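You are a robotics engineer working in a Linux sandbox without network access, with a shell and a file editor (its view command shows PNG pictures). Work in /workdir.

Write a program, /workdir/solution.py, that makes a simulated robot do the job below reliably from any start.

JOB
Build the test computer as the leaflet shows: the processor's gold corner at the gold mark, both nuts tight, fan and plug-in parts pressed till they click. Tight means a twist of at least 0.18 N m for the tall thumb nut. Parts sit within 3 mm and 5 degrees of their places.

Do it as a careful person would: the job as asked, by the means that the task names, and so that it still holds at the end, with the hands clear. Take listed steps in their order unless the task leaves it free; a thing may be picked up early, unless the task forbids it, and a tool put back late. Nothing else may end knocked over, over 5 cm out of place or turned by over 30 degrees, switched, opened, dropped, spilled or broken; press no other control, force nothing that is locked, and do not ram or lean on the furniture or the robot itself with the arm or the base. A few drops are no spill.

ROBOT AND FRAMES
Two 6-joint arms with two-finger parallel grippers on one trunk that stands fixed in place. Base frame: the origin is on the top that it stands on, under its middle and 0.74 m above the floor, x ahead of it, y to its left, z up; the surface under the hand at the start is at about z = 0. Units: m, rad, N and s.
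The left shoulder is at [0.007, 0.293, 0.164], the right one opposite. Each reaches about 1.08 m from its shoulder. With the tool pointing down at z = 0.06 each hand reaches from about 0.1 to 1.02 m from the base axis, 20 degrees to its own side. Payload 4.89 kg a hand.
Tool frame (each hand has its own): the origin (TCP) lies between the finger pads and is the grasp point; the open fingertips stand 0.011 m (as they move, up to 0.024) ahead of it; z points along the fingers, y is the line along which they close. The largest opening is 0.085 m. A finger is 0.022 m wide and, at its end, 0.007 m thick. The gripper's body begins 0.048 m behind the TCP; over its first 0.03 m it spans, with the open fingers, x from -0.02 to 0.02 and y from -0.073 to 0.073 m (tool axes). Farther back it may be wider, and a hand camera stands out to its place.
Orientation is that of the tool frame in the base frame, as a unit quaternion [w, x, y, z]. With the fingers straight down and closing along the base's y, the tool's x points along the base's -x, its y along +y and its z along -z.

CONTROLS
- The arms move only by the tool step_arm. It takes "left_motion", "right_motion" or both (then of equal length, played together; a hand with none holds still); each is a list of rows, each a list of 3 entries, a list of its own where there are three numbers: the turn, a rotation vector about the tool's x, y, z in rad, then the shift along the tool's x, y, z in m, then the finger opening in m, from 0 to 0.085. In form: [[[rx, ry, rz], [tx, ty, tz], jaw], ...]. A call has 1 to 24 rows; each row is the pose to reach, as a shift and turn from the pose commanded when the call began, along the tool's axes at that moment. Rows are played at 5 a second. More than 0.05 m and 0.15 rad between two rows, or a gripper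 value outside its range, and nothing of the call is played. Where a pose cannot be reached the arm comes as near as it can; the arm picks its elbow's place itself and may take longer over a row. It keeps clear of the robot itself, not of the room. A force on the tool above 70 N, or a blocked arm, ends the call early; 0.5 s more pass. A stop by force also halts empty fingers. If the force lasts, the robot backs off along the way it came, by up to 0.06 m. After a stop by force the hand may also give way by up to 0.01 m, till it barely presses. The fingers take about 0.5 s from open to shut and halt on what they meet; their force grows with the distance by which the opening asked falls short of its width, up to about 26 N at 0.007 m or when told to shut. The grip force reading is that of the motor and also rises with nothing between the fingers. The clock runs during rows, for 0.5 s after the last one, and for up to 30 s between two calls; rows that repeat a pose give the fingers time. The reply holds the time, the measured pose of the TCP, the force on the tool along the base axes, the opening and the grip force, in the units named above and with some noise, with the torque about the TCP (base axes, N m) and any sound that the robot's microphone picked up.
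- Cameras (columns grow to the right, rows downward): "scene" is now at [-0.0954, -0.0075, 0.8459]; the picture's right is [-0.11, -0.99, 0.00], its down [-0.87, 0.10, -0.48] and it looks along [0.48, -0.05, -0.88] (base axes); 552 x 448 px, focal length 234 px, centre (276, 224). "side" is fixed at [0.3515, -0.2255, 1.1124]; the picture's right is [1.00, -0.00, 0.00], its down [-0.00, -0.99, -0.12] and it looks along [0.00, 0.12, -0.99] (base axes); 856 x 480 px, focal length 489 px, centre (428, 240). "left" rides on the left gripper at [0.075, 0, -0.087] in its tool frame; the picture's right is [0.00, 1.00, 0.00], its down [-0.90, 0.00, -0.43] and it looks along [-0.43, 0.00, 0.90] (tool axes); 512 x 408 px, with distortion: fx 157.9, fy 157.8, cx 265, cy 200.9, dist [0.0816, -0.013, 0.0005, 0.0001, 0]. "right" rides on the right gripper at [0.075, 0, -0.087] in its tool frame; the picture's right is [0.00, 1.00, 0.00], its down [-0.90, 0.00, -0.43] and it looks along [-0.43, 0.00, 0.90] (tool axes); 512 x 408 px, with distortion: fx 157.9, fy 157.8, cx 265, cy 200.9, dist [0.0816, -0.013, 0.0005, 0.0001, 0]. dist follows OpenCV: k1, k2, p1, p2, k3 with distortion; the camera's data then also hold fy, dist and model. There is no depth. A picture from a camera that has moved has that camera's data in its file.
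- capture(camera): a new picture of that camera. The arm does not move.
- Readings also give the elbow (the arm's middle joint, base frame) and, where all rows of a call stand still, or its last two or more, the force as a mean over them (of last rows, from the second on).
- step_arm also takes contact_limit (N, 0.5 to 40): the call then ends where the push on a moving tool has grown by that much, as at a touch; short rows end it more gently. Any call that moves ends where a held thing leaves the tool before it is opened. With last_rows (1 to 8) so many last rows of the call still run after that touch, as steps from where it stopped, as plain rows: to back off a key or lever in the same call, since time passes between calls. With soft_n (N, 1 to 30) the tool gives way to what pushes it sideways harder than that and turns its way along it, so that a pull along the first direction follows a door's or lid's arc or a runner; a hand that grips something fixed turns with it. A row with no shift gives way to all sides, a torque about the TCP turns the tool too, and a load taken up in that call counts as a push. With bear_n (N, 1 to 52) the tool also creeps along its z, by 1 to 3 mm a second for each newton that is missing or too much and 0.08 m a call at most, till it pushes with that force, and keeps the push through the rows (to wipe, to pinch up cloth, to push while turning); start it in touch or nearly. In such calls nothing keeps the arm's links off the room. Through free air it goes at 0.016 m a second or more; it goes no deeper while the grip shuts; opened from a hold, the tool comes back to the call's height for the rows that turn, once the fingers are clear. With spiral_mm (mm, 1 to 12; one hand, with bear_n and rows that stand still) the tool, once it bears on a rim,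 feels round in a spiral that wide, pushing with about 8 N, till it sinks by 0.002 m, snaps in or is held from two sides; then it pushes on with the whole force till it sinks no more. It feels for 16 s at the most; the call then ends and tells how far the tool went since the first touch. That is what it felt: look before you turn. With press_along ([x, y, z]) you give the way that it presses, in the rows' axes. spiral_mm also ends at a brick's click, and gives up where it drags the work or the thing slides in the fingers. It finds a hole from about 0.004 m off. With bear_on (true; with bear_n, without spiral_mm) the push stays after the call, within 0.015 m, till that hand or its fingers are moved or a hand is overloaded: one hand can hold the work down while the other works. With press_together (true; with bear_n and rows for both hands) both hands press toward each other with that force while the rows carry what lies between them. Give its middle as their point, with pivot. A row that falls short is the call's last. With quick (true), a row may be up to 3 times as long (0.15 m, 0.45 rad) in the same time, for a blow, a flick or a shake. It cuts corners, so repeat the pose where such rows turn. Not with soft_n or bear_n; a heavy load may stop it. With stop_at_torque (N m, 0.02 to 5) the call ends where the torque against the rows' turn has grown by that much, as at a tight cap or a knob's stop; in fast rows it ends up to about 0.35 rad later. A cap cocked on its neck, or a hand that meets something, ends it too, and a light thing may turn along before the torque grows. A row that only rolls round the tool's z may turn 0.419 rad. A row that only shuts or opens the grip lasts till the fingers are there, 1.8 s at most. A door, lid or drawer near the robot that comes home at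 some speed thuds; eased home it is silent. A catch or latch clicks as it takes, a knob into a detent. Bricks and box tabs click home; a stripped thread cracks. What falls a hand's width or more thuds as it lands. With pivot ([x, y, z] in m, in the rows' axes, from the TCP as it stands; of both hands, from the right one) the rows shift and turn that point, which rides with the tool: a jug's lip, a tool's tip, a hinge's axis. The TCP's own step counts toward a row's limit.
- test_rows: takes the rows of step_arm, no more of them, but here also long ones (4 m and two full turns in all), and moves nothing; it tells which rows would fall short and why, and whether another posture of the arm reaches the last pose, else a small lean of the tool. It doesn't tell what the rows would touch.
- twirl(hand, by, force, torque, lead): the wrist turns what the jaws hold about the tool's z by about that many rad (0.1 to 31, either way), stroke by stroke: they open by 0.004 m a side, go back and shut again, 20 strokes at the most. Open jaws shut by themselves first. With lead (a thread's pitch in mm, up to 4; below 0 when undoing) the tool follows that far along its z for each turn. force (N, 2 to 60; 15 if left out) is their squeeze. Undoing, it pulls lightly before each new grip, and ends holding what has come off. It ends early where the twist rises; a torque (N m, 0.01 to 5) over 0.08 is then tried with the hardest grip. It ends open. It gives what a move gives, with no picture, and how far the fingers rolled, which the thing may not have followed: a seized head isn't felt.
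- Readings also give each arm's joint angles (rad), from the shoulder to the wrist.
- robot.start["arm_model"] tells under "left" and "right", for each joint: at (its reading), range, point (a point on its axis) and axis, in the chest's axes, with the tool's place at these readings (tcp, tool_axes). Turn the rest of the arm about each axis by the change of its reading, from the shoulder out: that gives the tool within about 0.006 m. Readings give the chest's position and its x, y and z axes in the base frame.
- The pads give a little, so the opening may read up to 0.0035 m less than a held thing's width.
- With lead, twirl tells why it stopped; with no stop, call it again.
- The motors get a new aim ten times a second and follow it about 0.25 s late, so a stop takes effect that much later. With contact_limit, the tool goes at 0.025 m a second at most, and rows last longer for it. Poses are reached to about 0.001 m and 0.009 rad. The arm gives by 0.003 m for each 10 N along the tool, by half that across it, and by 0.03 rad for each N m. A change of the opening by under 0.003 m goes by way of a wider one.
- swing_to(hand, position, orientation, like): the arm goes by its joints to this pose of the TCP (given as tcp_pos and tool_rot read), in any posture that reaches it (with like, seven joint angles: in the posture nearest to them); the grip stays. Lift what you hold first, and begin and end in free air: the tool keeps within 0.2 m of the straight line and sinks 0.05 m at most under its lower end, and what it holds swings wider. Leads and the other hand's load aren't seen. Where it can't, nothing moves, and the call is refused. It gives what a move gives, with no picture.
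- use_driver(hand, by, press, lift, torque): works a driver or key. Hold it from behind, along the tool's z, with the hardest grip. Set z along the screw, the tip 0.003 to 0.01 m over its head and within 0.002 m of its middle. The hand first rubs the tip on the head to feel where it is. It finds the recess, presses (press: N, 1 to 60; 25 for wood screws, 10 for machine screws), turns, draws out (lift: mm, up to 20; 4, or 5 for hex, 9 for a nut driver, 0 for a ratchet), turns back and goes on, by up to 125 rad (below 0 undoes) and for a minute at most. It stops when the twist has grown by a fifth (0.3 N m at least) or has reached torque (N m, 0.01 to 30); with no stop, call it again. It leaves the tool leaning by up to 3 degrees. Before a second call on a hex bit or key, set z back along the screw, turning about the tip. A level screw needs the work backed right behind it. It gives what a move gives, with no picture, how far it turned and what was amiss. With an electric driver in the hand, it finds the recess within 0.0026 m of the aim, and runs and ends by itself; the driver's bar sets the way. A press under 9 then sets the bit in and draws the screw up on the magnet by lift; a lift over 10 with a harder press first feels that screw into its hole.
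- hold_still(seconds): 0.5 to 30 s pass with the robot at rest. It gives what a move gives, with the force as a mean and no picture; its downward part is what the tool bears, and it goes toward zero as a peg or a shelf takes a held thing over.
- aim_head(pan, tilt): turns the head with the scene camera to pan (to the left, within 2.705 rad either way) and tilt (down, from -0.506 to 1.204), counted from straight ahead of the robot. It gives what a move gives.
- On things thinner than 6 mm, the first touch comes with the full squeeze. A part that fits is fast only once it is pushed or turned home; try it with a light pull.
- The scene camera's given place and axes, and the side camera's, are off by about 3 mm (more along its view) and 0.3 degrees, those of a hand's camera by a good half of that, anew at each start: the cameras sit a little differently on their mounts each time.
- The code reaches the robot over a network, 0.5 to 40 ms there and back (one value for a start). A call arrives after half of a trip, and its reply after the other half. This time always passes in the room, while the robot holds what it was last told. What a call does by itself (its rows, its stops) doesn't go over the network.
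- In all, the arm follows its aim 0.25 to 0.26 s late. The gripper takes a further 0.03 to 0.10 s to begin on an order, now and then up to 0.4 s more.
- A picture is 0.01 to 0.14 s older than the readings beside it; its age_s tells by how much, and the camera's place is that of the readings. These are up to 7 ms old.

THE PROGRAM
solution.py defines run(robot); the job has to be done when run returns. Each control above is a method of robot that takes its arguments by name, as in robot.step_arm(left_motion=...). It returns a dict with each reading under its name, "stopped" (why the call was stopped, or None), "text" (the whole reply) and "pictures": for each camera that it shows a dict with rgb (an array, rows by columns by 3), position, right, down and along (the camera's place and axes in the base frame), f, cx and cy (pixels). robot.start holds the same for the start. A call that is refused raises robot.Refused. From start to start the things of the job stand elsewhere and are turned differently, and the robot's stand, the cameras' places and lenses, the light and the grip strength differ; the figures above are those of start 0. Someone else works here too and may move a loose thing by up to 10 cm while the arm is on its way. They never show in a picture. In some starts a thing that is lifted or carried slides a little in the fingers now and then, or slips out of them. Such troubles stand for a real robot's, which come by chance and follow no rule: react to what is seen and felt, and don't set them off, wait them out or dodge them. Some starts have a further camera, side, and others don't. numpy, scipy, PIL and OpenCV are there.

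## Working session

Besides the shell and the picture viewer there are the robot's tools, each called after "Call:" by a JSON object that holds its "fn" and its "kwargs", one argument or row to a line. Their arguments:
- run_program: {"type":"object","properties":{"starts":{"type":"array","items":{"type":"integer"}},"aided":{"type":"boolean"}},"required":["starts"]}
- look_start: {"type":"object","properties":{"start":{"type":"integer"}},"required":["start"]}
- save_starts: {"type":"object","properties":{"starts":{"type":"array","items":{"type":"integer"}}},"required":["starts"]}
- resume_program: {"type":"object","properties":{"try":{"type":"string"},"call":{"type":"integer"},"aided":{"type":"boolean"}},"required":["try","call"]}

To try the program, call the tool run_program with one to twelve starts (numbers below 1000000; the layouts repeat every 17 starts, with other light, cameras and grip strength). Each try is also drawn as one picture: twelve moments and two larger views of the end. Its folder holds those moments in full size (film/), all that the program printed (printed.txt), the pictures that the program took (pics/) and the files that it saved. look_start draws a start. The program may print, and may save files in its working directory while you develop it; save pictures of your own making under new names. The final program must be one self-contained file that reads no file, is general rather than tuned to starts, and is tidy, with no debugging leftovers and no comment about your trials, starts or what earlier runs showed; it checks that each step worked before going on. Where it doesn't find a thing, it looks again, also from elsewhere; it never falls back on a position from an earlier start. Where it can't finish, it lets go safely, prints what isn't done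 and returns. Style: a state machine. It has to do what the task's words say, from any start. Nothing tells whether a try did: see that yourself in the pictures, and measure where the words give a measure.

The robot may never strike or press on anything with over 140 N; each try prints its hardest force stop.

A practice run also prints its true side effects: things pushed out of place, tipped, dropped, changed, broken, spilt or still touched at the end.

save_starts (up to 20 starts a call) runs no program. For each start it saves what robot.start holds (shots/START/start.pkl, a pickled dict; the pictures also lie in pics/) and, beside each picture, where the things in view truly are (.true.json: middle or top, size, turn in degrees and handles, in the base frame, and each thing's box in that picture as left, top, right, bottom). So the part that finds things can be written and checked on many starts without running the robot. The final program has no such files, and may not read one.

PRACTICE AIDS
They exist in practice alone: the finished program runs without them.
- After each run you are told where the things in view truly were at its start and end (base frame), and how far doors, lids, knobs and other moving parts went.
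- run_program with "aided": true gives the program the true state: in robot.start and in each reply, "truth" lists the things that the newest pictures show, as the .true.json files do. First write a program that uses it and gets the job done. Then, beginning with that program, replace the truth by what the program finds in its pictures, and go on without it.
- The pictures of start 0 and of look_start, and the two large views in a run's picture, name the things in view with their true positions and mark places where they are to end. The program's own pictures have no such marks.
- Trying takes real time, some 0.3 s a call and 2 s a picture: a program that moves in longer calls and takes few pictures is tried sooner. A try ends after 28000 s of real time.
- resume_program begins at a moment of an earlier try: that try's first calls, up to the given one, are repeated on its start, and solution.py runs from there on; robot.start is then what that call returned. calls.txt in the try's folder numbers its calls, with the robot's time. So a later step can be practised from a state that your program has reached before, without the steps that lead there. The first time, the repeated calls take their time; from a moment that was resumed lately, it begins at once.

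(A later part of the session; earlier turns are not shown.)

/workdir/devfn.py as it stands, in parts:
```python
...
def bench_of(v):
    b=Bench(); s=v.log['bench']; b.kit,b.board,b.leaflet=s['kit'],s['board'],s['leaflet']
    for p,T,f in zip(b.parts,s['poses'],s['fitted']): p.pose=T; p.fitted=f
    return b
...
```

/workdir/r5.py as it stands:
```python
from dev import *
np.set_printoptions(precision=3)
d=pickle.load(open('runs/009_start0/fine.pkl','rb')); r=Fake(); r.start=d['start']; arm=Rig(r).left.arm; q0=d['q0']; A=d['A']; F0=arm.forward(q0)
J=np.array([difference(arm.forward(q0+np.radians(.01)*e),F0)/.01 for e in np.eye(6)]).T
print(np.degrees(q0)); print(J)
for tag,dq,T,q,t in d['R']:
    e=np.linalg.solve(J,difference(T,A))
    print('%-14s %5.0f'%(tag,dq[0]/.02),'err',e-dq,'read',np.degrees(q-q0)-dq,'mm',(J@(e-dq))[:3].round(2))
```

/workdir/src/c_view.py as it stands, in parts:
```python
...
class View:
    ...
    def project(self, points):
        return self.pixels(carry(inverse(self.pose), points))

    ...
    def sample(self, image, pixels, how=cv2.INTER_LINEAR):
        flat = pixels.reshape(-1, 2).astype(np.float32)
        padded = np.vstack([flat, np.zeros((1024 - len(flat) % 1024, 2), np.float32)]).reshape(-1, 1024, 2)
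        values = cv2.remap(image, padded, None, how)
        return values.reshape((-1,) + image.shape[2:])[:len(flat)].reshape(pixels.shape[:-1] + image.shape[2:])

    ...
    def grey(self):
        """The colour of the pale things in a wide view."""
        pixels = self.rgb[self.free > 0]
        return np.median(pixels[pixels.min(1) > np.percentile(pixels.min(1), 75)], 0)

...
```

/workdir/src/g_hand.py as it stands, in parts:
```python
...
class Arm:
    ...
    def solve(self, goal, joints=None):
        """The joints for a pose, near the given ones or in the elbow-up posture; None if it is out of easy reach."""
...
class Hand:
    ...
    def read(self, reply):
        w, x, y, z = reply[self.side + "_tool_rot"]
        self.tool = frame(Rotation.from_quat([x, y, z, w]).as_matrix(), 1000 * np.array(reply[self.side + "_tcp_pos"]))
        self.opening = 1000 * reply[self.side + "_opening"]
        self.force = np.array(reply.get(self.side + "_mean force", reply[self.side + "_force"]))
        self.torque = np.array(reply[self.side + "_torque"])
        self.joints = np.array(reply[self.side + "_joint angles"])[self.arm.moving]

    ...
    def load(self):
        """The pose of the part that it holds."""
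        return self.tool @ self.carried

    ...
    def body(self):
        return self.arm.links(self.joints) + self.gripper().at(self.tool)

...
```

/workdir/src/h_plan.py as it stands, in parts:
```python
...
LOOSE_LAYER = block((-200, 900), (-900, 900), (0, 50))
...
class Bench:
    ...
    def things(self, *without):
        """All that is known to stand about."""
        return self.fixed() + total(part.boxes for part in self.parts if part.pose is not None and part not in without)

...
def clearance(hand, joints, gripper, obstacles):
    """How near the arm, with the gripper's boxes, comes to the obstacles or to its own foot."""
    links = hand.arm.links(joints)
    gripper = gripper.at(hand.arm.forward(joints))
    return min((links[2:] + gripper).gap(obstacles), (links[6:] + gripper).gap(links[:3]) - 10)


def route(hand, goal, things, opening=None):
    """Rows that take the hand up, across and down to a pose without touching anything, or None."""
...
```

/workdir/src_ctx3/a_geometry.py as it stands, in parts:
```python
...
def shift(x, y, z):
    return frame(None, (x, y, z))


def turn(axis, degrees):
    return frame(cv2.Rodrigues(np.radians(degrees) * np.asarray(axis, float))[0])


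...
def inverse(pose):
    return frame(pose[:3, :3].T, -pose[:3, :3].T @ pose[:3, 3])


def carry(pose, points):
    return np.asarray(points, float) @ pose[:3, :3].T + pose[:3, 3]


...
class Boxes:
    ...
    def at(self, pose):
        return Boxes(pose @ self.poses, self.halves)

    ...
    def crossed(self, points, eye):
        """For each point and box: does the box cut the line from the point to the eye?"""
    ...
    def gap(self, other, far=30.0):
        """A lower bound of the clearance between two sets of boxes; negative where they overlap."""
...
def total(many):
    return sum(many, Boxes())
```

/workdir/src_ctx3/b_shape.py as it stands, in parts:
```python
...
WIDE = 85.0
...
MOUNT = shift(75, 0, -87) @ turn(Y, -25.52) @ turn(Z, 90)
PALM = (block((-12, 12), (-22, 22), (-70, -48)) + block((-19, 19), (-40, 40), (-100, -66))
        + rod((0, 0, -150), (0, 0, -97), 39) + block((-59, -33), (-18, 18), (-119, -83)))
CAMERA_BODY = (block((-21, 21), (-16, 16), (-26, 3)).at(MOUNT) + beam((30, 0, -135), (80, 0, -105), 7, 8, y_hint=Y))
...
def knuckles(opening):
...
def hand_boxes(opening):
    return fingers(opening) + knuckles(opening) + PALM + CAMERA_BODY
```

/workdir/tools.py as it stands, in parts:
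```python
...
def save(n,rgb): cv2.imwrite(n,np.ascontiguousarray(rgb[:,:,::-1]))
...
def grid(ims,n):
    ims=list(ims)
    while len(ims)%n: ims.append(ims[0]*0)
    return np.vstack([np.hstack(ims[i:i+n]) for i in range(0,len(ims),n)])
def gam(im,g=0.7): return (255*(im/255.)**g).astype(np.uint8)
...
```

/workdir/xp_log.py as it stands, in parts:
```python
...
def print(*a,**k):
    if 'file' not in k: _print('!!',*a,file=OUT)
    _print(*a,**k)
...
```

```bash
cd /workdir && cat fake.py dev.py | head -150
```

```text
"""kinematic dry run of the state machine, perception replaced by the truth"""
import os,sys
os.makedirs('/tmp/f%d'%os.getpid(),exist_ok=True)
sys.path.insert(0,'/workdir'); exec(open('/workdir/dev.py').read())
TR=pickle.load(open('/workdir/truths.pkl','rb')); CLOSE=pickle.load(open('/workdir/close.pkl','rb'))
class Robot:
    class Refused(Exception): pass
    def __init__(s,n):
        s.start=pickle.load(open(f'/workdir/shots/{n%17}/start.pkl','rb')); s.r={k:v for k,v in s.start.items() if k!='pictures'}; s.g=Rig(s); s.r['text']=''
        s.b=Bench(); from_truth(s.b,TR[n%17])
        for p in s.b.parts:
            if (n,p.name) in CLOSE: p.pose=CLOSE[n,p.name]
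    def step_arm(s,**a):
        j=JOB[0]; s.r['heard']=None; s.r['stopped']=None
        for h in s.g.hands:
            rows=a.get(h.side+'_motion'); H=getattr(j.rig,h.side)
            if not rows: continue
            assert len(rows)<=24; A=h.aim; prev=A; s.r[h.side+'_force']=[0,0,0]
            for r,t,jaw in rows:
                P=A@twist(np.r_[np.array(t)*1e3,np.degrees(r)]); d,an=apart(P,prev); assert d<=50 and (an<=8.59 or d<.01 and an<24),(d,an); prev=P
                q=h.arm.solve(P,h.joints)
                if q is None: print('IK?',TAG[0])
                else: h.joints=q
            if H.part and TAG[0].split()[0] in('insert','push_home'):
                z=(P@H.carried)[2,3]-j.seat()[2,3]
                if z<0:
                    P=raised(P,-z); s.r[h.side+'_force']=[0,0,8]; s.r['heard']='snap'; s.r['stopped']='touch' if 'contact_limit' in a else None
            w=(H.grip if H.part else j.pick.grip if TAG[0].startswith('grasp') else j.put.grip).width if jaw==0 else 0
            h.aim=P; x,y,z,w_=Rotation.from_matrix(P[:3,:3]).as_quat(); s.r[h.side+'_tcp_pos']=P[:3,3]/1e3; s.r[h.side+'_tool_rot']=[w_,x,y,z]; s.r[h.side+'_opening']=jaw or w/1e3
            s.r[h.side+'_joint angles']=np.insert(h.joints,2,0); s.r['time_s']+=.5+.2*len(rows)
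        return dict(s.r)
    def twirl(s,**a): return dict(s.r,stopped='the twist at the wrist rose to the torque asked for')
    def capture(s,camera):
        h=getattr(s.g,camera); P=h.aim@MOUNT; p=dict(s.start['pictures'][camera]); p['position']=P[:3,3]/1e3; p['right'],p['down'],p['along']=P[:3,:3].T
        return dict(pictures={camera:p})
JOB=[None]
os.chdir('/tmp/f%d'%os.getpid()); exec(open('/workdir/xp_log.py').read())
def likeness(shape,poses,*a): return np.ones(len(poses))
def fit(shape,pose,*a,**k): return pose,.8
def climb(shape,crowds,*a,**k): return [(1,crowds[0][0])]
def adjust(s,l,slack,*a): return np.zeros(len(slack)),.8
def search(design,*a): return [(1,p.pose) for p in R.b.parts if p.design is design]
def best_of(shape,*a): return 1,(R.b.kit if shape is MAINBOARD else R.b.leaflet@LEAN)
wrap(Job,'__init__',lambda s,*a: JOB.__setitem__(0,s))
for n in map(int,sys.argv[1:]):
    OUT=open(f'/tmp/fake{n}.txt','w',buffering=1); R=Robot(n); t=time.time(); LOG.clear(); run(R); print(n,'sim %.0f'%R.r['time_s'],'pics',len(LOG),'cpu %.0f'%(time.time()-t))
import glob,pickle,json,time,sys
exec(''.join(open(f).read() for f in sorted(glob.glob('/workdir/src/[a-z]_*.py'))))
from tools import grid,gam,save,truth
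np.set_printoptions(precision=2,suppress=True,linewidth=170)
class Fake: pass
def rig_of(s):
    r=Fake(); r.start=pickle.load(open(f'/workdir/shots/{s%17}/start.pkl','rb')); return Rig(r)
exec(open('/workdir/devfn.py').read())
exec(open('/workdir/xp_truth.py').read())
```

```bash
cd /workdir && export OMP_NUM_THREADS=1 OPENBLAS_NUM_THREADS=1 && python3 r5.py | cut -c1-170 | awk 'NR<8 || (NR>7 && NR<50) || NR>68'
```

```text
[ 39.075   9.638 112.961 122.6    89.993  39.075]
[[-7.333 -0.464 -6.142  3.279  2.662  0.001]
 [-5.319  0.377  4.987 -2.662  3.279  0.   ]
 [ 0.    -8.751 -7.509  1.746 -0.    -0.   ]
 [ 0.     0.63   0.63  -0.63   0.776  0.   ]
 [-0.     0.776  0.776 -0.776 -0.63  -0.   ]
 [-1.     0.     0.    -0.     0.     1.   ]]
start              0 err [-0.112 -0.059  0.159  0.1    0.    -0.112] read [-0.171 -0.013  0.026  0.013  0.019 -0.171] mm [ 0.2  1.1 -0.5]
sweep              1 err [-0.139 -0.08   0.122  0.032 -0.05  -0.169] read [-0.191 -0.033  0.006 -0.037 -0.031 -0.221] mm [ 0.28  1.07 -0.16]
sweep              2 err [-0.069  0.085  0.017  0.081 -0.1   -0.129] read [-0.096  0.119 -0.014  0.028 -0.081 -0.156] mm [ 0.36 -0.06 -0.72]
sweep              3 err [-0.089  0.065 -0.003  0.031 -0.15  -0.179] read [-0.116 -0.015 -0.034 -0.022 -0.131 -0.206] mm [ 0.34 -0.1  -0.49]
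sweep              4 err [-0.109  0.045 -0.023 -0.019 -0.2   -0.229] read [-0.136  0.079 -0.054 -0.072 -0.181 -0.256] mm [ 0.33 -0.13 -0.25]
sweep              5 err [-0.071 -0.019  0.045 -0.024 -0.25  -0.221] read [-0.099 -0.055  0.041 -0.065 -0.231 -0.306] mm [-0.49 -0.16 -0.21]
sweep              6 err [-0.107 -0.034  0.036 -0.058 -0.3   -0.287] read [-0.176 -0.075  0.021 -0.115 -0.281 -0.356] mm [-0.41 -0.09 -0.07]
sweep              7 err [-0.127 -0.054  0.016 -0.108 -0.35  -0.337] read [-0.196 -0.095  0.001 -0.165 -0.331 -0.406] mm [-0.43 -0.12  0.17]
sweep              8 err [-0.147 -0.074 -0.004 -0.158 -0.4   -0.387] read [-0.216 -0.115 -0.019 -0.215 -0.381 -0.456] mm [-0.45 -0.15  0.4 ]
sweep              9 err [ 0.025 -0.007  0.007 -0.04   0.034  0.099] read [ 0.05  -0.021  0.076  0.079  0.084  0.066] mm [-0.27  0.11 -0.06]
sweep             10 err [ 0.021 -0.032 -0.024 -0.106 -0.016  0.065] read [ 0.03  -0.041 -0.059 -0.086 -0.08   0.016] mm [-0.38 -0.02  0.28]
sweep             11 err [ 0.001 -0.052 -0.044 -0.156 -0.066  0.015] read [ 0.01  -0.061 -0.079 -0.136 -0.13  -0.034] mm [-0.4  -0.05  0.52]
sweep             12 err [-0.024  0.032 -0.018 -0.055 -0.116 -0.041] read [-0.01   0.034  0.016 -0.014 -0.18  -0.084] mm [-0.22 -0.18 -0.25]
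sweep             13 err [-0.037  0.005 -0.028 -0.104 -0.166 -0.083] read [-0.03   0.014 -0.004 -0.064 -0.23  -0.134] mm [-0.34 -0.21 -0.01]
sweep             14 err [-0.066 -0.026 -0.036 -0.151 -0.216 -0.142] read [-0.05  -0.006 -0.024 -0.114 -0.28  -0.184] mm [-0.36 -0.14  0.23]
sweep             15 err [-0.077 -0.035 -0.068 -0.204 -0.266 -0.183] read [-0.07  -0.026 -0.044 -0.164 -0.33  -0.234] mm [-0.38 -0.28  0.47]
sweep             14 err [-0.066 -0.026 -0.036 -0.151 -0.216 -0.142] read [-0.05  -0.006 -0.024 -0.114 -0.28  -0.184] mm [-0.36 -0.14  0.23]
sweep             13 err [-0.046 -0.037 -0.047 -0.164 -0.166 -0.092] read [-0.03  -0.101 -0.004 -0.121 -0.23  -0.134] mm [-0.34 -0.11  0.39]
sweep             12 err [-0.023 -0.021 -0.109 -0.2   -0.116 -0.039] read [-0.01  -0.081  0.016 -0.071 -0.18  -0.084] mm [-0.12 -0.28  0.65]
sweep             11 err [-0.003 -0.001 -0.089 -0.15  -0.066  0.011] read [ 0.01  -0.061  0.036 -0.021 -0.13  -0.034] mm [-0.1  -0.25  0.42]
sweep             10 err [ 0.017  0.019 -0.069 -0.1   -0.016  0.061] read [ 0.03  -0.041  0.056  0.029 -0.08   0.016] mm [-0.08 -0.22  0.18]
sweep              9 err [ 0.037  0.039 -0.049 -0.05   0.034  0.111] read [ 0.05  -0.021  0.076  0.079 -0.03   0.066] mm [-0.07 -0.19 -0.06]
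sweep              8 err [ 0.057  0.059 -0.029 -0.     0.084  0.161] read [ 0.07  -0.001  0.096  0.129  0.02   0.116] mm [-0.05 -0.15 -0.3 ]
sweep              7 err [ 0.077  0.079 -0.009  0.05   0.134  0.211] read [0.09  0.019 0.116 0.179 0.07  0.166] mm [-0.03 -0.12 -0.53]
sweep              6 err [ 0.112  0.021 -0.033 -0.022  0.184  0.276] read [-0.005 -0.075  0.021 -0.001  0.12   0.216] mm [-0.21 -0.09  0.03]
sweep              5 err [ 0.107 -0.067 -0.09  -0.157  0.234  0.301] read [ 0.015 -0.113 -0.074 -0.065  0.17   0.266] mm [-0.09  0.14  0.99]
sweep              4 err [ 0.127 -0.047 -0.07  -0.107  0.284  0.351] read [ 0.035 -0.093 -0.054 -0.015  0.22   0.316] mm [-0.07  0.17  0.75]
sweep              3 err [ 0.147 -0.027 -0.05  -0.057  0.334  0.401] read [ 0.055 -0.073 -0.034  0.035  0.27   0.366] mm [-0.06  0.2   0.51]
sweep              2 err [ 0.167 -0.007 -0.03  -0.007  0.384  0.451] read [ 0.075 -0.053 -0.014  0.085  0.32   0.416] mm [-0.04  0.24  0.28]
sweep              1 err [-0.031 -0.024  0.038  0.003 -0.05  -0.061] read [-0.076 -0.033  0.006 -0.037 -0.031 -0.106] mm [-0.12  0.17 -0.06]
sweep              0 err [-0.018  0.003  0.048  0.051  0.    -0.018] read [-0.056 -0.013  0.026  0.128  0.019 -0.056] mm [ 0.   0.2 -0.3]
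sweep             -1 err [0.002 0.023 0.068 0.101 0.05  0.032] read [-0.036  0.007  0.046  0.178  0.069 -0.006] mm [ 0.02  0.23 -0.54]
sweep             -2 err [0.022 0.043 0.088 0.151 0.1   0.082] read [-0.016  0.027  0.066  0.228  0.119  0.044] mm [ 0.04  0.26 -0.78]
sweep             -3 err [ 0.033 -0.01   0.059  0.078  0.15   0.123] read [ 0.004 -0.067 -0.028  0.048  0.169  0.094] mm [ 0.06  0.4  -0.21]
sweep             -4 err [0.061 0.01  0.096 0.146 0.2   0.181] read [ 0.024 -0.047 -0.008  0.098  0.219  0.144] mm [-0.03  0.43 -0.55]
sweep             -5 err [0.081 0.022 0.108 0.18  0.25  0.231] read [ 0.044 -0.027  0.012  0.148  0.269  0.194] mm [-0.01  0.46 -0.69]
sweep             -6 err [0.101 0.042 0.128 0.23  0.3   0.281] read [ 0.064 -0.007  0.032  0.198  0.319  0.244] mm [ 0.01  0.49 -0.93]
sweep             -7 err [0.113 0.07  0.139 0.278 0.35  0.323] read [0.084 0.013 0.052 0.248 0.369 0.294] mm [ 0.13  0.52 -1.17]
sweep             -8 err [ 0.164 -0.002  0.096  0.175  0.4    0.404] read [0.104 0.033 0.072 0.184 0.419 0.344] mm [-0.15  0.45 -0.4 ]
sweep             -9 err [-0.039 -0.072  0.055  0.023 -0.034 -0.113] read [-0.106 -0.062  0.034 -0.053 -0.047 -0.122] mm [-0.03  0.29  0.26]
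sweep            -10 err [-0.088 -0.005  0.094  0.05  -0.056 -0.131] read [-0.086 -0.042  0.054  0.112  0.003 -0.072] mm [ 0.08  0.62 -0.58]
sweep            -11 err [ 0.01   0.024  0.092  0.103  0.155 -0.004] read [-0.066 -0.022  0.074  0.162  0.053 -0.022] mm [ 0.1   0.65 -0.72]
hold               0 err [-0.028 -0.025  0.083  0.057  0.    -0.028] read [-0.056 -0.013  0.026  0.013  0.019 -0.056] mm [-0.1  0.4 -0.3]
hold               0 err [-0.028 -0.025  0.083  0.057  0.    -0.028] read [-0.056 -0.013  0.026  0.013  0.019 -0.056] mm [-0.1  0.4 -0.3]
hold               0 err [-0.028 -0.025  0.083  0.057  0.    -0.028] read [-0.056 -0.013  0.026  0.013  0.019 -0.056] mm [-0.1  0.4 -0.3]
hold               0 err [-0.028 -0.025  0.083  0.057  0.    -0.028] read [-0.056 -0.013  0.026  0.013  0.019 -0.056] mm [-0.1  0.4 -0.3]
out5               5 err [-0.182 -0.124  0.12  -0.054 -0.25  -0.332] read [-0.156 -0.113  0.041 -0.122 -0.231 -0.306] mm [-0.19  0.84  0.09]
step5              0 err [-0.057 -0.09   0.126  0.037  0.    -0.057] read [-0.056 -0.127  0.141  0.013  0.019 -0.056] mm [-0.2  0.8 -0.1]
out5               5 err [-0.165 -0.137  0.101 -0.086 -0.25  -0.315] read [-0.156 -0.113  0.041 -0.122 -0.231 -0.306] mm [-0.29  0.74  0.29]
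ramp5              0 err [-0.049 -0.081  0.151  0.07   0.    -0.049] read [-0.056 -0.127  0.141  0.013  0.019 -0.056] mm [-0.3  0.8 -0.3]
out5              -5 err [0.123 0.024 0.036 0.11  0.25  0.273] read [ 0.101 -0.027  0.012  0.034  0.269  0.251] mm [-0.11  0.06 -0.29]
step5              0 err [-0.049  0.078 -0.078  0.     0.    -0.049] read [-0.056  0.045 -0.088  0.013  0.019 -0.056] mm [ 0.8 -0.1 -0.1]
out5              -5 err [ 0.106 -0.028  0.03   0.052  0.25   0.256] read [ 0.044 -0.027 -0.046 -0.023  0.269  0.194] mm [-0.11  0.26  0.11]
ramp5             -0 err [-0.016 -0.019 -0.012 -0.031  0.    -0.016] read [-0.056 -0.013 -0.088 -0.102  0.019 -0.056] mm [0.1 0.1 0.2]
out10             10 err [0.04  0.083 0.001 0.124 0.056 0.083] read [-0.085  0.074 -0.059  0.029 -0.08   0.016] mm [ 0.22 -0.32 -0.52]
step10             0 err [-0.069  0.024 -0.004 -0.069 -0.072 -0.069] read [-0.056  0.045  0.026  0.013 -0.096 -0.056] mm [ 0.1  0.3 -0.3]
out10             10 err [ 0.028  0.039 -0.111 -0.122 -0.016  0.072] read [-0.085 -0.041 -0.059 -0.086 -0.08   0.016] mm [ 0.02 -0.42  0.28]
ramp10             0 err [-0.058  0.044 -0.046 -0.091 -0.072 -0.058] read [-0.056 -0.013  0.026  0.013 -0.096 -0.056] mm [ 0.2  0.1 -0.2]
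out10            -10 err [-0.015 -0.08   0.143  0.113  0.016 -0.059] read [-0.086 -0.042  0.112  0.112  0.003 -0.072] mm [-0.32  0.52 -0.18]
step10             0 err [-0.004 -0.075  0.047 -0.117 -0.072 -0.004] read [-0.056 -0.127  0.026 -0.102 -0.096 -0.056] mm [-0.8  0.3  0.1]
out10            -10 err [ 0.015 -0.139  0.111  0.022  0.016 -0.028] read [-0.086 -0.156  0.054 -0.117  0.003 -0.072] mm [-0.62  0.42  0.42]
ramp10            -0 err [-0.117  0.049  0.074  0.106 -0.161 -0.117] read [-0.056  0.045  0.026  0.128 -0.096 -0.056] mm [ 0.3  0.2 -0.8]
out20             20 err [-0.039  0.116 -0.058  0.136  0.112  0.163] read [-0.055  0.046 -0.087  0.102  0.107  0.204] mm [ 1.33 -0.03 -0.34]
step20             0 err [-0.25  -0.01  -0.028 -0.054 -0.161 -0.25 ] read [-0.286 -0.013 -0.088 -0.102 -0.096 -0.286] mm [1.4 0.8 0.2]
out20             20 err [-0.076  0.043  0.036  0.229  0.023  0.126] read [-0.055  0.046 -0.087  0.102  0.107  0.147] mm [ 1.13  0.07 -0.24]
ramp20             0 err [-0.005  0.045  0.027  0.055 -0.161 -0.119] read [ 0.001  0.045  0.026  0.128 -0.096 -0.056] mm [-0.4 -0.5 -0.5]
out20            -20 err [0.054 0.046 0.128 0.291 0.194 0.081] read [-0.     0.044  0.14   0.211  0.217  0.141] mm [ 0.27  0.23 -0.86]
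step20             0 err [-0.124 -0.078  0.107  0.012 -0.161 -0.238] read [-0.056 -0.127  0.141  0.013 -0.096 -0.171] mm [-0.1  0.6 -0.1]
out20            -20 err [ 0.052 -0.019  0.103  0.201  0.194  0.079] read [-0.    -0.014  0.025  0.211  0.217  0.027] mm [ 0.17  0.33 -0.26]
ramp20            -0 err [-0.064  0.064 -0.048 -0.001 -0.161 -0.179] read [-0.056  0.045 -0.088  0.013 -0.096 -0.171] mm [ 0.3 -0.4 -0.2]
out50             50 err [-0.159 -0.099  0.087  0.044 -0.277  0.06 ] read [-0.197 -0.038 -0.057 -0.081 -0.189  0.022] mm [0.08 0.21 0.3 ]
step50             0 err [ 0.069 -0.086  0.153  0.229 -0.017  0.069] read [ 0.001 -0.013  0.141  0.128  0.019  0.001] mm [-0.7 -0.3  0. ]
out50             50 err [ 0.089 -0.189  0.185  0.247  0.028 -0.036] read [ 0.147 -0.153  0.058  0.091  0.097 -0.093] mm [-0.82 -0.19  0.7 ]
ramp50             0 err [ 0.026 -0.157  0.192  0.269 -0.106  0.141] read [ 0.001 -0.127  0.141  0.185 -0.096  0.115] mm [-0.7 -0.3  0.4]
out50            -50 err [ 0.15  -0.301  0.333  0.443  0.066  0.046] read [ 0.141 -0.216  0.224  0.278  0.112  0.037] mm [-1.38 -0.21  0.9 ]
step50             0 err [-0.052 -0.092  0.213  0.282 -0.017 -0.396] read [-0.056 -0.127  0.141  0.185 -0.096 -0.4  ] mm [ 0.   0.5 -0.3]
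out50            -50 err [ 0.1   -0.06   0.039  0.156  0.172 -0.118] read [ 0.141 -0.044 -0.062 -0.008  0.227 -0.077] mm [ 0.02 -0.21  0.5 ]
ramp50            -0 err [ 0.079  0.068 -0.089 -0.271 -0.056  0.194] read [ 0.001  0.045 -0.146 -0.273  0.019  0.115] mm [-1.1 -0.3 -0.4]
degauss10 0.6      0 err [ 0.111  0.151 -0.271 -0.354  0.106  0.341] read [ 0.001  0.159 -0.26  -0.273  0.133  0.345] mm [-0.1 -0.6  0.1]
degauss10 0.8      0 err [-0.017  0.031  0.114  0.128 -0.161 -0.131] read [-0.056 -0.013  0.141  0.128 -0.21  -0.171] mm [-0.6 -0.2 -0.9]
degauss10 0.6      0 err [-0.11   0.041 -0.09  -0.065 -0.161 -0.225] read [-0.056  0.045 -0.146 -0.102 -0.096 -0.171] mm [ 0.7 -0.2  0.2]
degauss10 0.8      0 err [-0.109 -0.069  0.148  0.063 -0.161 -0.224] read [-0.056 -0.013  0.141  0.013 -0.096 -0.171] mm [-0.3  0.6 -0.4]
degauss20 0.6      0 err [ 0.079  0.13  -0.238 -0.431  0.033 -0.15 ] read [ 0.001  0.045 -0.146 -0.388  0.133 -0.171] mm [-0.5 -0.3 -0.1]
degauss20 0.8      0 err [ 0.01   0.014  0.03   0.027 -0.161  0.124] read [ 0.001 -0.013  0.026  0.013 -0.21   0.001] mm [-0.6 -0.5 -0.3]
degauss20 0.6      0 err [-0.046  0.092 -0.065  0.01  -0.161  0.068] read [-0.056  0.045 -0.088  0.013 -0.096  0.001] mm [ 0.3 -0.6 -0.3]
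degauss20 0.8      0 err [-0.074  0.093 -0.128 -0.14  -0.233 -0.303] read [-0.056  0.045 -0.146 -0.216 -0.21  -0.286] mm [ 0.2 -0.6 -0.1]
```

```bash
cd /workdir && cat devfn.py xp_truth.py tools.py | cut -c1-260
```

```text
def zoom(v,P,half,size,things=(),g=.7,screens=None,boxes=None):
    P=np.array(P,float); d=unit(P-v.eye); dist=norm(P-v.eye); up=v.pose[:3,1]
    r=unit(np.cross(up,d)); dn=np.cross(d,r)
    t=(np.arange(size)+.5)/size*2*half-half; U,V=np.meshgrid(t,t)
    im=gam(np.clip(v.sample(v.rgb,v.project(P+U[...,None]*r+V[...,None]*dn),cv2.INTER_CUBIC),0,255),g).copy()
    def put(Q,col):
        Q=Q-v.eye; s=dist/np.maximum(Q@d,1e-3)
        for a,b in zip((Q@r*s+half)/(2*half)*size,(Q@dn*s+half)/(2*half)*size):
            if 0<=a<size and 0<=b<size: im[int(b),int(a)]=col
    for sh,T in things:
        e=sh.edges_from(carry(inverse(T),v.eye)); e=e[v.sees(carry(T,e[:,:3]),screens)]
        for k in (-.3,-.15,0,.15,.3): put(carry(T,e[:,:3]+k*e[:,3:6]),(255,0,255))
    if boxes is not None: put(wire(boxes),(255,255,0))
    return im
def label(im,t):
    cv2.putText(im,t,(3,14),0,.45,(0,0,0),3); cv2.putText(im,t,(3,14),0,.45,(255,255,0),1); return im
def wire(B,n=40):
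    out=[]
    for T,h in zip(B.poses,B.halves):
        for k in range(3):
            for a,b in itertools.product((-1,1),repeat=2):
                p=np.zeros((n,3)); p[:,k]=np.linspace(-1,1,n); p[:,k-1]=a; p[:,k-2]=b; out.append(carry(T,p*h))
    return np.vstack(out)
def fitdims(views,make,x0,T,slack=2.,reaches=(2,1.5,1.2,1.2),screens=None):
    x=np.array(x0,float); slack=np.broadcast_to(slack,x.shape)
    for reach in reaches:
        sh=make(*x); D=[]
        for k in range(len(x)):
            for h in (1e-3,-1e-3):
                s2=make(*(x+h*np.eye(len(x))[k]))
                if s2.edges.shape==sh.edges.shape: break
            D.append((s2.edges[:,:3]-sh.edges[:,:3])/h)
        D=np.array(D); idx={tuple(p):i for i,p in enumerate(sh.edges[:,:3])}
        J=[];E=[];W=[]
        for n_,v in enumerate(views):
            Tv=T[n_] if isinstance(T,list) else T
            pts,found,nrm,ln,cl,off=match_edges(v,sh,Tv,reach,screens)
            if not len(pts): continue
            ii=[idx[tuple(p)] for p in pts]; p0=v.project(carry(Tv,pts))
            J.append(np.array([((v.project(carry(Tv,pts+.01*d[ii]))-p0)*nrm).sum(1)/.01 for d in D]).T); E.append(-off); W.append(ln*cl)
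        J,E,W=np.vstack(J),np.concatenate(E),np.concatenate(W); dx=0*x
        for wd in (reach,.5*reach,.35*reach,.3*reach):
            w=W/(1+((E+J@dx)/wd)**2)**2; N=J.T@(J*w[:,None])+np.diag(1/slack**2); dx=-np.linalg.solve(N,J.T@(E*w)+(x-x0)/slack**2)
        x=x+dx
    return x,float(np.round(np.median(abs(E+J@dx)),2))
def posed(sh,T):
    s=Shape(); s.boxes=sh.boxes.at(T); e=sh.edges.copy(); e[:,:3]=carry(T,e[:,:3])
    for k in (3,6,9): e[:,k:k+3]=e[:,k:k+3]@T[:3,:3].T
    s.edges=e; return s
def fitboth(views,make,x0,T0,slack=1.5,reaches=(3,2.5,2,1.5,1.2,1.2),ps=(3,3,3,5,5,5),screens=None):
    n=len(x0); x,e=fitdims(views,lambda *x: posed(make(*x[:n]),nudged(T0,x[n:])),list(x0)+[0]*6,SAME,np.r_[np.broadcast_to(slack,n),ps],reaches,screens)
    return x[:n],nudged(T0,x[n:]),e
def load(run):
    """views of a logged run, with the final calibration"""
    d=pickle.load(open(glob.glob(f'/workdir/runs/{run}/log.pkl')[0],'rb')); r=Fake(); r.start=d['start']; rig=Rig(r); V=[]
    for l in d['log']:
        for h in rig.hands:
            s=l['hands'][h.side]; h.tool=h.aim=s['tool']; h.opening=s['opening']; h.joints=s['joints']; h.mount=d['mounts'][h.side]
        h=getattr(rig,l['side']); v=View(l['picture'],h,l['tool'],h.other.arm.links(h.other.joints)+h.arm.links(h.joints)[:4]); v.tag=l['tag']; v.log=l; V.append(v)
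    for v in V:
        if v.tag=='first': v.hand.white=v.grey()
    return V,rig,d
def bench_of(v):
    b=Bench(); s=v.log['bench']; b.kit,b.board,b.leaflet=s['kit'],s['board'],s['leaflet']
    for p,T,f in zip(b.parts,s['poses'],s['fitted']): p.pose=T; p.fitted=f
    return b
PAL=np.array([(0,200,0),(255,0,0),(0,0,255),(0,255,255),(255,128,0),(255,255,0),(255,150,200),(90,110,160),(200,200,200),(0,0,0)],np.float32)
def feat(v,blur=.9):
    g=v.grain(blur); hsv=np.dstack([(np.angle(g)%(2*np.pi))/2/np.pi*180,np.full(g.shape,255),abs(g)*255]).astype(np.uint8)
    return np.hstack([v.rgb.astype(np.uint8),(v.colours.astype(np.float32)@PAL).astype(np.uint8),cv2.cvtColor(hsv,cv2.COLOR_HSV2RGB)])
def bestview(W,P,k=0): return sorted([v for v in W if v.sees(np.array([P]))[0]] or W,key=lambda v:norm(v.eye-P))[k]


def truth_pose(part,t):
    """rough pose from a truth entry (tilt direction unknown)"""
    D=part.design; c=np.array(t['centre'])*1e3; R=turn(Z,t['yaw']+90)
    if t['tilt']>40:
        if D is CARD: R=turn(Z,t['yaw']+90)@D.rests[0]
        elif t['tilt']>150: R=R@UPTURNED
        else: R=R@turn(Y,90)
    return shift(*c)@R@shift(*-D.middle)
def from_truth(bench,T,only=None):
    keys={'processor':'processor','copper':'copper','cooler':'cooler','nut':'nut','fan':'fan','network':'card','buzzer':'buzzer','battery':'battery','disk':'disk'}
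    if only is None:
        cu=[t for t in T if 'copper' in t['name']][0]['centre']; bench.kit=bench.board=shift(cu[0]*1e3+65,cu[1]*1e3-260,0)
        lf=[t for t in T if 'leaf' in t['name']][0]; bench.leaflet=shift(lf['centre'][0]*1e3,lf['centre'][1]*1e3,0)@turn(Z,lf['yaw']+90)@shift(-96.5,0,0)
    nuts=[t for t in T if 'nut' in t['name']]
    for p in bench.parts if only is None else [only]:
        if p.holder is not None: p.pose=bench.kit@p.holder; continue
        c=[t for t in T if keys[p.name.split()[0]] in t['name']]
        if p.design is NUT and only is None: c=[nuts.pop(0)]
        if c: p.pose=truth_pose(p,min(c,key=lambda t:0 if p.pose is None else norm(np.array(t['centre'])*1e3-p.middle)))
import cv2,numpy as np,json,pickle,glob
def loadpic(base):
    c=json.load(open(base+'.json'))
    for k in ('position','right','down','along','dist'):
        if k in c: c[k]=np.array(c[k],float)
    c['rgb']=cv2.imread(base+'.png')[:,:,::-1].copy()
    return c
def project(c,P):
    P=np.asarray(P,float)-c['position']
    z=P@c['along']; x=P@c['right']/z; y=P@c['down']/z
    if 'dist' in c:
        k1,k2,p1,p2,k3=c['dist']; r2=x*x+y*y
        g=1+k1*r2+k2*r2*r2+k3*r2**3
        x,y=x*g+2*p1*x*y+p2*(r2+2*x*x), y*g+p1*(r2+2*y*y)+2*p2*x*y
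    return np.stack([c['f']*x+c['cx'],c.get('fy',c['f'])*y+c['cy']],-1)
def ortho(c,x0,x1,y0,y1,z,res):
    xs=np.arange(x1,x0,-res); ys=np.arange(y1,y0,-res)
    X,Y=np.meshgrid(xs,ys,indexing='ij')
    uv=project(c,np.stack([X,Y,np.full_like(X,z)],-1)).astype(np.float32)
    return cv2.remap(c['rgb'],uv[...,0],uv[...,1],cv2.INTER_CUBIC)
def truth(s):
    th={}
    for c in ['side','scene','left','right']:
        try: d=json.load(open(f'shots/{s}/pics/000_{c}.true.json'))
        except: continue
        for t in d['things']: th[(t['name'],tuple(t['centre']))]=t
    return list(th.values())
def save(n,rgb): cv2.imwrite(n,np.ascontiguousarray(rgb[:,:,::-1]))
def crop(c,P,half,size,up=None):
    """virtual pinhole view toward P, spanning +-half metres at P's distance"""
    P=np.array(P,float); d=P-c['position']; dist=np.linalg.norm(d); d/=dist
    up=-np.array(c['down'])*-1 if up is None else np.array(up,float)
    r=np.cross(d,up); r/=np.linalg.norm(r); dn=np.cross(d,r)
    g=np.linspace(-half,half,size); U,V=np.meshgrid(g,g)
    uv=project(c,P+U[...,None]*r+V[...,None]*dn).astype(np.float32)
    return cv2.remap(c['rgb'],uv[...,0],uv[...,1],cv2.INTER_CUBIC)
def grid(ims,n):
    ims=list(ims)
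    while len(ims)%n: ims.append(ims[0]*0)
    return np.vstack([np.hstack(ims[i:i+n]) for i in range(0,len(ims),n)])
def gam(im,g=0.7): return (255*(im/255.)**g).astype(np.uint8)
from scipy.spatial.transform import Rotation as Rot
a_=np.radians(25.52); NOM=np.array([[0,1,0],[-np.cos(a_),0,-np.sin(a_)],[-np.sin(a_),0,np.cos(a_)]]).T
def RR(c): return np.array([c['right'],c['down'],c['along']]).T
def fixcam(c,tcp,x):
    c=dict(c); R=RR(c); R=Rot.from_rotvec(np.radians([0,.085,-.05])).as_matrix()@R
    c['position']=tcp+R@NOM.T@[.075,0,-.087]+R@x[:3]; R=R@Rot.from_rotvec(x[3:]).as_matrix()
    c['right'],c['down'],c['along']=R.T; return c
CAL0=np.r_[np.array([1.66,1.56,.1])*1e-3,np.radians([-.06,.035,.05])]
def plane(c,O,A,B,ra,rb,res):
    """picture of plane O+a*A+b*B (mm), a to the right, b up"""
    a=np.arange(ra[0],ra[1],res)+res/2; b=np.arange(rb[1],rb[0],-res)-res/2
    U,V=np.meshgrid(a,b); P=(np.array(O,float)+U[...,None]*np.array(A,float)+V[...,None]*np.array(B,float))*1e-3
    uv=project(c,P).astype(np.float32); im=cv2.remap(c['rgb'],uv[...,0],uv[...,1],cv2.INTER_CUBIC).astype(np.float32)
    bad=(uv[...,0]<1)|(uv[...,0]>510)|(uv[...,1]<1)|(uv[...,1]>406)|((P-c['position'])@c['along']<0.02)
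    return im,bad,uv
def ticks(im,ra,rb,res,step=10,sa=1):
    im=np.ascontiguousarray(np.clip(im,0,255).astype(np.uint8))
    for a in range(int(np.ceil(ra[0]/step))*step,int(ra[1]),step):
        u=int((a-ra[0])/res)
        for b in range(int(np.ceil(rb[0]/step))*step,int(rb[1]),step):
            v=int((rb[1]-b)/res); cv2.circle(im,(u,v),1,(255,0,255),-1)
        cv2.putText(im,str(a*sa),(u-10,12),0,.4,(255,255,0),1)
    for b in range(int(np.ceil(rb[0]/step))*step,int(rb[1]),step): cv2.putText(im,str(b),(0,int((rb[1]-b)/res)+4),0,.4,(255,255,0),1)
    return im
def fused(C,O,A,B,ra,rb,res):
    S=[]
    for c in C:
        im,bad,uv=plane(c,O,A,B,ra,rb,res); bad|=uv[...,1]>218; im[bad]=np.nan; S.append(im.astype(np.float16))
    S=np.sort(np.array(S),0); n=(~np.isnan(S[...,0])).sum(0); i=np.maximum(n-1,0)//2
    return np.nan_to_num(np.take_along_axis(S,i[None,...,None],0)[0].astype(np.float32))
```

```bash
cd /workdir && grep -n "spiral\|soft_n\|bear_n" xp1.py xp2.py xp_common.py | cut -c1-220; grep -il "spiral" runs/*/calls.txt runs/*/*.txt | head; sed -n 1,200p runs/007_start7/detail.txt | cut -c1-200 | sed -n 8,60p; python3 - <<'E'
import pickle
d=pickle.load(open('/workdir/runs/007_start7/log.pkl','rb'))
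for t in d['log'][-1]['truth']: print({k:v for k,v in t.items() if k not in('box',)})
E
```

```text
    stock buzzer [203.7 278.4   9. ]
    stock battery [ 543.6 -239.4   10.6]
next_part  #38 t47 real118
inspect processor #38 t47 real118
    measure processor 1.18 [-0.4 -0.  -0.1 -0.3 -0.8 -0. ] ['1.13', '1.21'] tilt 1 [('cessor', [0.0, -0.0, 0.5], -90.0, 0)]
    measure processor 1.13 [-0.4 -0.  -0.1 -0.3 -0.8 -0. ] ['1.06', '1.17'] tilt 1 [('cessor', [0.0, -0.0, 0.5], -90.0, 0)]
    measure processor 1.10 [-0.4 -0.  -0.1 -0.3 -0.8 -0. ] ['1.09', '1.10'] tilt 1 [('cessor', [0.0, -0.0, 0.5], -90.0, 0)]
    measure processor 1.07 [-0.4 -0.  -0.1 -0.3 -0.8 -0. ] ['0.93', '1.19'] tilt 1 [('cessor', [0.0, -0.0, 0.5], -90.0, 0)]
    measure processor 1.18 [ 0.3  0.2 -0.4 -1.  -0.  -0.7] ['1.13', '1.21'] tilt 1 [('cessor', [0.0, -0.0, 0.5], -90.0, 0)]
    measure processor 1.13 [ 0.3  0.1 -0.4 -1.  -0.  -0.7] ['1.06', '1.18'] tilt 1 [('cessor', [0.0, -0.0, 0.5], -90.0, 0)]
    measure processor 1.10 [ 0.3  0.2 -0.4 -1.  -0.  -0.7] ['1.09', '1.10'] tilt 1 [('cessor', [0.0, -0.0, 0.5], -90.0, 0)]
    measure processor 1.07 [ 0.3  0.1 -0.4 -1.  -0.1 -0.7] ['0.94', '1.18'] tilt 1 [('cessor', [0.0, -0.0, 0.5], -90.0, 0)]
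plan processor #43 t84 real137
    l w38 o54 c6.9+2.1 tip[ 0.  0. -4.] z[ 0.  0. -1.] y[0. 1. 0.] -> l w38 o54 c6.9+5.5 tip[ 0.  0. -4.] z[ 0.  0. -1.] y[0. 1. 0.] 
approach processor #43 t84 real138
    measure processor 1.24 [ 0.  -0.  -0.  -0.  -0.3  0. ] ['1.16', '1.22', '1.34'] tilt 1 [('cessor', [0.0, -0.0, 0.4], -90.0, 0)]
grasp processor #45 t86 real141
     #46 l t88 [265.4 104.5  66.9]  F [-0.5 -0.2 -0.4] T [0.0, 0.02, 0.01] o53.4 
     #47 l t89 [265.3 104.9  62.7]  F [ 0.4  0.3 -0.7] T [0.01, 0.0, 0.0] o53.4 
     #48 l t90 [264.3 104.9  62.6]  F [ 0.5 -0.9 -0.3] T [0.04, -0.02, 0.01] o53.4 
     #49 l t91 [264.2 105.5  39. ]  F [-0.8  0.2  0. ] T [0.03, -0.03, 0.0] o53.4 
     #50 l t92 [264.9 104.5  37. ]  F [ 0.1 -0.2 -0.1] T [0.0, 0.03, -0.01] o53.4 
     #51 l t93 [264.9 105.7  36.9]  F [ 0.1  0.5 -0.2] T [0.02, 0.03, 0.01] o53.4 
     #52 l t94 [265.  104.7  36.8]  F [ 0.4 -1.4  1. ] T [0.02, -0.03, -0.01] o53.4 
     #53 l t95 [264.3 105.3  36.8]  F [0.  0.2 0.1] T [-0.01, 0.03, 0.02] o53.4 
     #54 l t96 [264.4 105.2  36.8]  F [-0.1  0.3  1.7] T [-0.04, -0.01, 0.0] o37.2 
     #55 l t98 [264.  105.5  66. ]  F [ 0.6  0.5 -0.8] T [0.06, -0.02, 0.01] o37.2 
carry_over processor #55 t98 real148
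aim processor #56 t100 real151
    load True [ 0.9  0.2 -1.4 -0.5  1.2  0.2] ['1.14'] [('cessor', [-0.9, 0.2, 1.0], -90.0, 2)]
    board [0.12, 0.15, 0.05] [0.12, 0.15, 0.05]
insert processor #57 t100 real153
     #58 l t102 [364.7 -57.1  61.3] [-0.8 -0.1 17.9  0.1 -0.1  0. ] F [ 0.9 -0.2 -0.4] T [-0.02, -0.01, 0.02] o37.2 
     #59 l t104 [364.5 -56.9  57.7] [-1.   0.1 14.3  0.1 -0.1  0. ] F [-0.3 -0.5  0. ] T [0.0, 0.0, 0.03] o37.2 
     #60 l t104 [366.2 -57.2  57.5] [ 0.7 -0.2 14.1  0.1 -0.1  0. ] F [-0.7  0.9 -1.1] T [0.02, -0.02, -0.01] o37.2 
     #61 l t105 [365.7 -57.6  57.4] [ 0.1 -0.7 14.  -0.2  0.1  0. ] F [ 0.6  0.3 -0.2] T [-0.01, 0.01, 0.0] o37.2 
     #62 l t106 [365.5 -55.9  57.5] [-0.1  1.  14.1 -0.2  0.1  0. ] F [-0.3  0.   0.5] T [0.01, -0.04, -0.02] o37.2 
     #63 l t108 [365.7 -56.4  50.7] [ 0.1  0.5  7.3 -0.3  0.2 -0.1] F [-1.3 -1.4  0.9] T [-0.02, 0.03, -0.04] o37.2 ['stopped in row 6 (left hand): the force on the tool changed by as much as was aske
     #64 l t109 [365.4 -56.4  50.2] [-0.2  0.5  6.8 -0.3  0.2 -0. ] F [-2.3 -0.2  1.3] T [-0.03, -0.01, -0.05] o37.2 
     #65 l t110 [365.  -56.5  50.1] [-0.6  0.4  6.7 -0.3  0.2 -0.1] F [-3.5  0.5  2.7] T [-0.05, 0.01, -0.07] o37.2 
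     #66 l t111 [364.8 -56.7  49.6] [-0.8  0.2  6.2 -0.3  0.2 -0.1] F [-5.3  1.6  5. ] T [-0.06, 0.0, -0.06] o37.2 
     #67 l t112 [364.9 -56.6  48. ] [-0.7  0.3  4.6 -0.4  0.3 -0.1] F [-4.3 -0.7  4.2] T [-0.08, 0.09, -0.01] o37.2 
     #68 l t113 [364.9 -56.6  47.9] [-0.7  0.3  4.5 -0.3  0.3 -0.1] F [-3.9  1.9  8. ] T [-0.06, 0.16, -0.04] o37.2 
     #69 l t114 [365.9 -56.2  67.2] [ 0.3  0.7 23.8 -0.2  0.1  0. ] F [ 0.4 -0.8 -0.4] T [-0.02, -0.03, -0.02] o37.2 
aim processor #69 t114 real165
    load True [ 0.4  0.  -0.4 -0.3  0.4 -0.1] ['1.07'] [('cessor', [-1.9, -0.4, 1.7], -90.0, 1)]
    board [-0.05, -0.42, -0.0] [0.07, -0.26, 0.05]
insert processor #70 t114 real166
     #71 l t115 [365.9 -57.1  61. ] [ 0.2  0.3 18.   0.1  0.1  0.1] F [-1.2 -0.6 -0.5] T [-0.01, 0.01, -0.02] o37.2 
     #72 l t116 [365.8 -57.4  56.8] [ 0.1 -0.  13.8  0.1  0.1  0.1] F [ 1.1  0.7 -0.4] T [0.01, 0.01, -0.01] o37.2 
     #73 l t117 [365.8 -57.5  56.5] [ 0.1 -0.1 13.5  0.1  0.1  0.1] F [-0.5 -0.3 -0.1] T [0.01, -0.02, 0.0] o37.2 ['stopped in row 2 (left hand): the force on the tool changed by as much as was asked;
     #74 l t118 [365.8 -57.6  56.4] [ 0.1 -0.2 13.4  0.3  0.1  0.1] F [-0.5  0.6  2. ] T [0.09, 0.03, -0.02] o37.2 
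     #75 l t119 [365.8 -57.6  56.3] [ 0.1 -0.2 13.3  0.4 -0.1  0.2] F [-2.1  1.1  5.2] T [0.11, -0.01, 0.03] o37.2 
{'name': 'salvaged processor', 'centre': [0.382, 0.391, 0.002], 'size': [0.038, 0.038, 0.005], 'yaw': -90.0, 'tilt': 0, 'foot_top_z': [0.0, 0.005]}
{'name': 'copper block', 'centre': [0.265, 0.175, 0.022], 'size': [0.038, 0.038, 0.008], 'yaw': -90.0, 'tilt': 0, 'foot_top_z': [0.018, 0.026]}
{'name': 'finned cooler', 'centre': [0.165, 0.202, 0.019], 'size': [0.114, 0.05, 0.037], 'yaw': 2.0, 'tilt': 0, 'foot_top_z': [0.0, 0.037]}
{'name': 'backup battery', 'centre': [0.544, -0.239, 0.011], 'size': [0.085, 0.018, 0.021], 'yaw': -91.0, 'tilt': 0, 'foot_top_z': [0.0, 0.021]}
{'name': 'tall thumb nut', 'centre': [0.476, 0.075, 0.027], 'size': [0.026, 0.026, 0.038], 'yaw': 38.0, 'tilt': 0, 'foot_top_z': [0.008, 0.046]}
{'name': 'tall thumb nut', 'centre': [0.517, 0.182, 0.027], 'size': [0.026, 0.026, 0.038], 'yaw': -178.0, 'tilt': 0, 'foot_top_z': [0.008, 0.046]}
{'name': 'cooling fan', 'centre': [0.322, 0.313, 0.013], 'size': [0.05, 0.05, 0.015], 'yaw': 135.0, 'tilt': 9, 'foot_top_z': [0.0, 0.026]}
{'name': 'memory module', 'centre': [0.315, -0.314, 0.025], 'size': [0.006, 0.133, 0.034], 'yaw': -90.0, 'tilt': 2, 'foot_top_z': [0.008, 0.042]}
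{'name': 'memory module', 'centre': [0.315, -0.274, 0.025], 'size': [0.006, 0.133, 0.034], 'yaw': -90.0, 'tilt': 2, 'foot_top_z': [0.008, 0.042]}
{'name': 'memory module', 'centre': [0.315, -0.354, 0.025], 'size': [0.006, 0.133, 0.034], 'yaw': -90.0, 'tilt': 2, 'foot_top_z': [0.008, 0.042]}
{'name': 'memory module', 'centre': [0.315, -0.394, 0.025], 'size': [0.006, 0.133, 0.034], 'yaw': -90.0, 'tilt': 2, 'foot_top_z': [0.008, 0.042]}
{'name': 'network card', 'centre': [0.22, -0.076, 0.012], 'size': [0.08, 0.017, 0.053], 'yaw': -88.0, 'tilt': 105, 'foot_top_z': [-0.008, 0.031]}
{'name': 'buzzer', 'centre': [0.204, 0.278, 0.008], 'size': [0.017, 0.017, 0.023], 'yaw': 147.0, 'tilt': 91, 'foot_top_z': [0.0, 0.017]}
{'name': 'disk drive', 'centre': [0.45, 0.24, 0.058], 'size': [0.012, 0.07, 0.1], 'yaw': -90.0, 'tilt': 0, 'foot_top_z': [0.008, 0.108]}
{'name': 'scrap tray', 'centre': [0.245, 0.595, 0.013], 'size': [0.1, 0.085, 0.025], 'yaw': -92.0, 'tilt': 0, 'foot_top_z': [0.0, 0.025]}
{'name': 'red thumb nut', 'centre': [0.375, 0.672, 0.083], 'size': [0.026, 0.026, 0.015], 'yaw': -90.0, 'tilt': 0, 'foot_top_z': [0.075, 0.09]}
```

```bash
cd /workdir && export OMP_NUM_THREADS=1 OPENBLAS_NUM_THREADS=1 && cat > s1.py <<'E'
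from dev import *
V,rig,d=load('007_start7'); v=[v for v in V if v.tag.startswith('aim')][0]; b=bench_of(v)
for h in rig.hands:
    s=v.log['hands'][h.side]; h.tool=h.aim=s['tool']; h.opening=s['opening']; h.joints=s['joints']
holder=rig.left; hand=rig.right; holder.part=b.parts[0]; holder.carried=v.log['hands']['left']['carried']
point=holder.load[:3,3]; drop=26; things=b.things(); body=holder.body()
near = things + total(body.at(shift(0, 0, rise)) for rise in (-drop, 0, 30))
screens = things + (knuckles(holder.opening) + PALM + CAMERA_BODY).at(holder.tool)
import collections; C=collections.Counter()
for bearing, dip, distance, roll in itertools.product(range(0, 360, 15), (30, 45), (150, 185, 220), (0, 90, 180, 270)):
    camera = shift(*point) @ turn(Z, bearing) @ turn(Y, 90 + dip) @ shift(0, 0, -distance) @ turn(Z, roll) @ turn(X, -8)
    pose = camera @ inverse(MOUNT); eye=camera[:3,3]
    if screens.crossed(np.array([point]), eye).any(): C['screen',dip]+=1; continue
    if hand_boxes(WIDE).at(pose).gap(near + LOOSE_LAYER) <= 14: C['gap',dip,distance,roll]+=1; continue
    j=hand.arm.solve(pose)
    if j is None: C['ik',roll]+=1; continue
    c=clearance(hand, j, hand_boxes(WIDE), near)
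    if c<=20: C['clear']+=1; continue
    C['ok']+=1; print(bearing,dip,distance,roll,c, route(hand,pose,things,WIDE) is not None)
for k in sorted(C,key=str): print(k,C[k])
E
python3 s1.py | tail -50
```

```text
('gap', 30, 150, 0) 24
('gap', 30, 150, 180) 24
('gap', 30, 150, 270) 24
('gap', 30, 150, 90) 24
('gap', 30, 185, 0) 24
('gap', 30, 185, 180) 24
('gap', 30, 185, 270) 24
('gap', 30, 185, 90) 24
('gap', 30, 220, 0) 24
('gap', 30, 220, 180) 24
('gap', 30, 220, 270) 24
('gap', 30, 220, 90) 20
('gap', 45, 150, 0) 18
('gap', 45, 150, 180) 18
('gap', 45, 150, 270) 18
('gap', 45, 150, 90) 18
('gap', 45, 185, 0) 18
('gap', 45, 185, 180) 18
('gap', 45, 185, 270) 18
('gap', 45, 185, 90) 18
('gap', 45, 220, 0) 18
('gap', 45, 220, 180) 18
('gap', 45, 220, 270) 4
('gap', 45, 220, 90) 18
('ik', 270) 3
('ik', 90) 1
('screen', 45) 72
clear 14
```

```bash
cd /workdir && export OMP_NUM_THREADS=1 OPENBLAS_NUM_THREADS=1 && python3 - <<'E'
import re
s=open('devfn.py').read()
s=s.replace("""    for v in V:
        if v.tag=='first': v.hand.white=v.grey()
""","""    for v in V[1::-1]: v.hand.white=v.grey()
""")
open('devfn.py','w').write(s)
E
cat > s2.py <<'E'
from dev import *
ims=[]
for run in ('007_start0','007_start5','007_start7','007_start13'):
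    V,rig,d=load(run); W=[v for v in V if v.tag.startswith(('inspect','approach'))][:3]; T=d['board']@shift(-65,190,18)
    for v in W:
        g=np.linspace(-24,24,240); U,Q=np.meshgrid(g,g); P=carry(T,np.stack([U,-Q,0*U+4.8],-1))
        ims.append(gam(np.clip(v.sample(v.rgb,v.project(P),cv2.INTER_CUBIC),0,255),1.0))
save('v/cpu.png',grid(ims,6))
E
python3 s2.py
```

```text
(no output)
```

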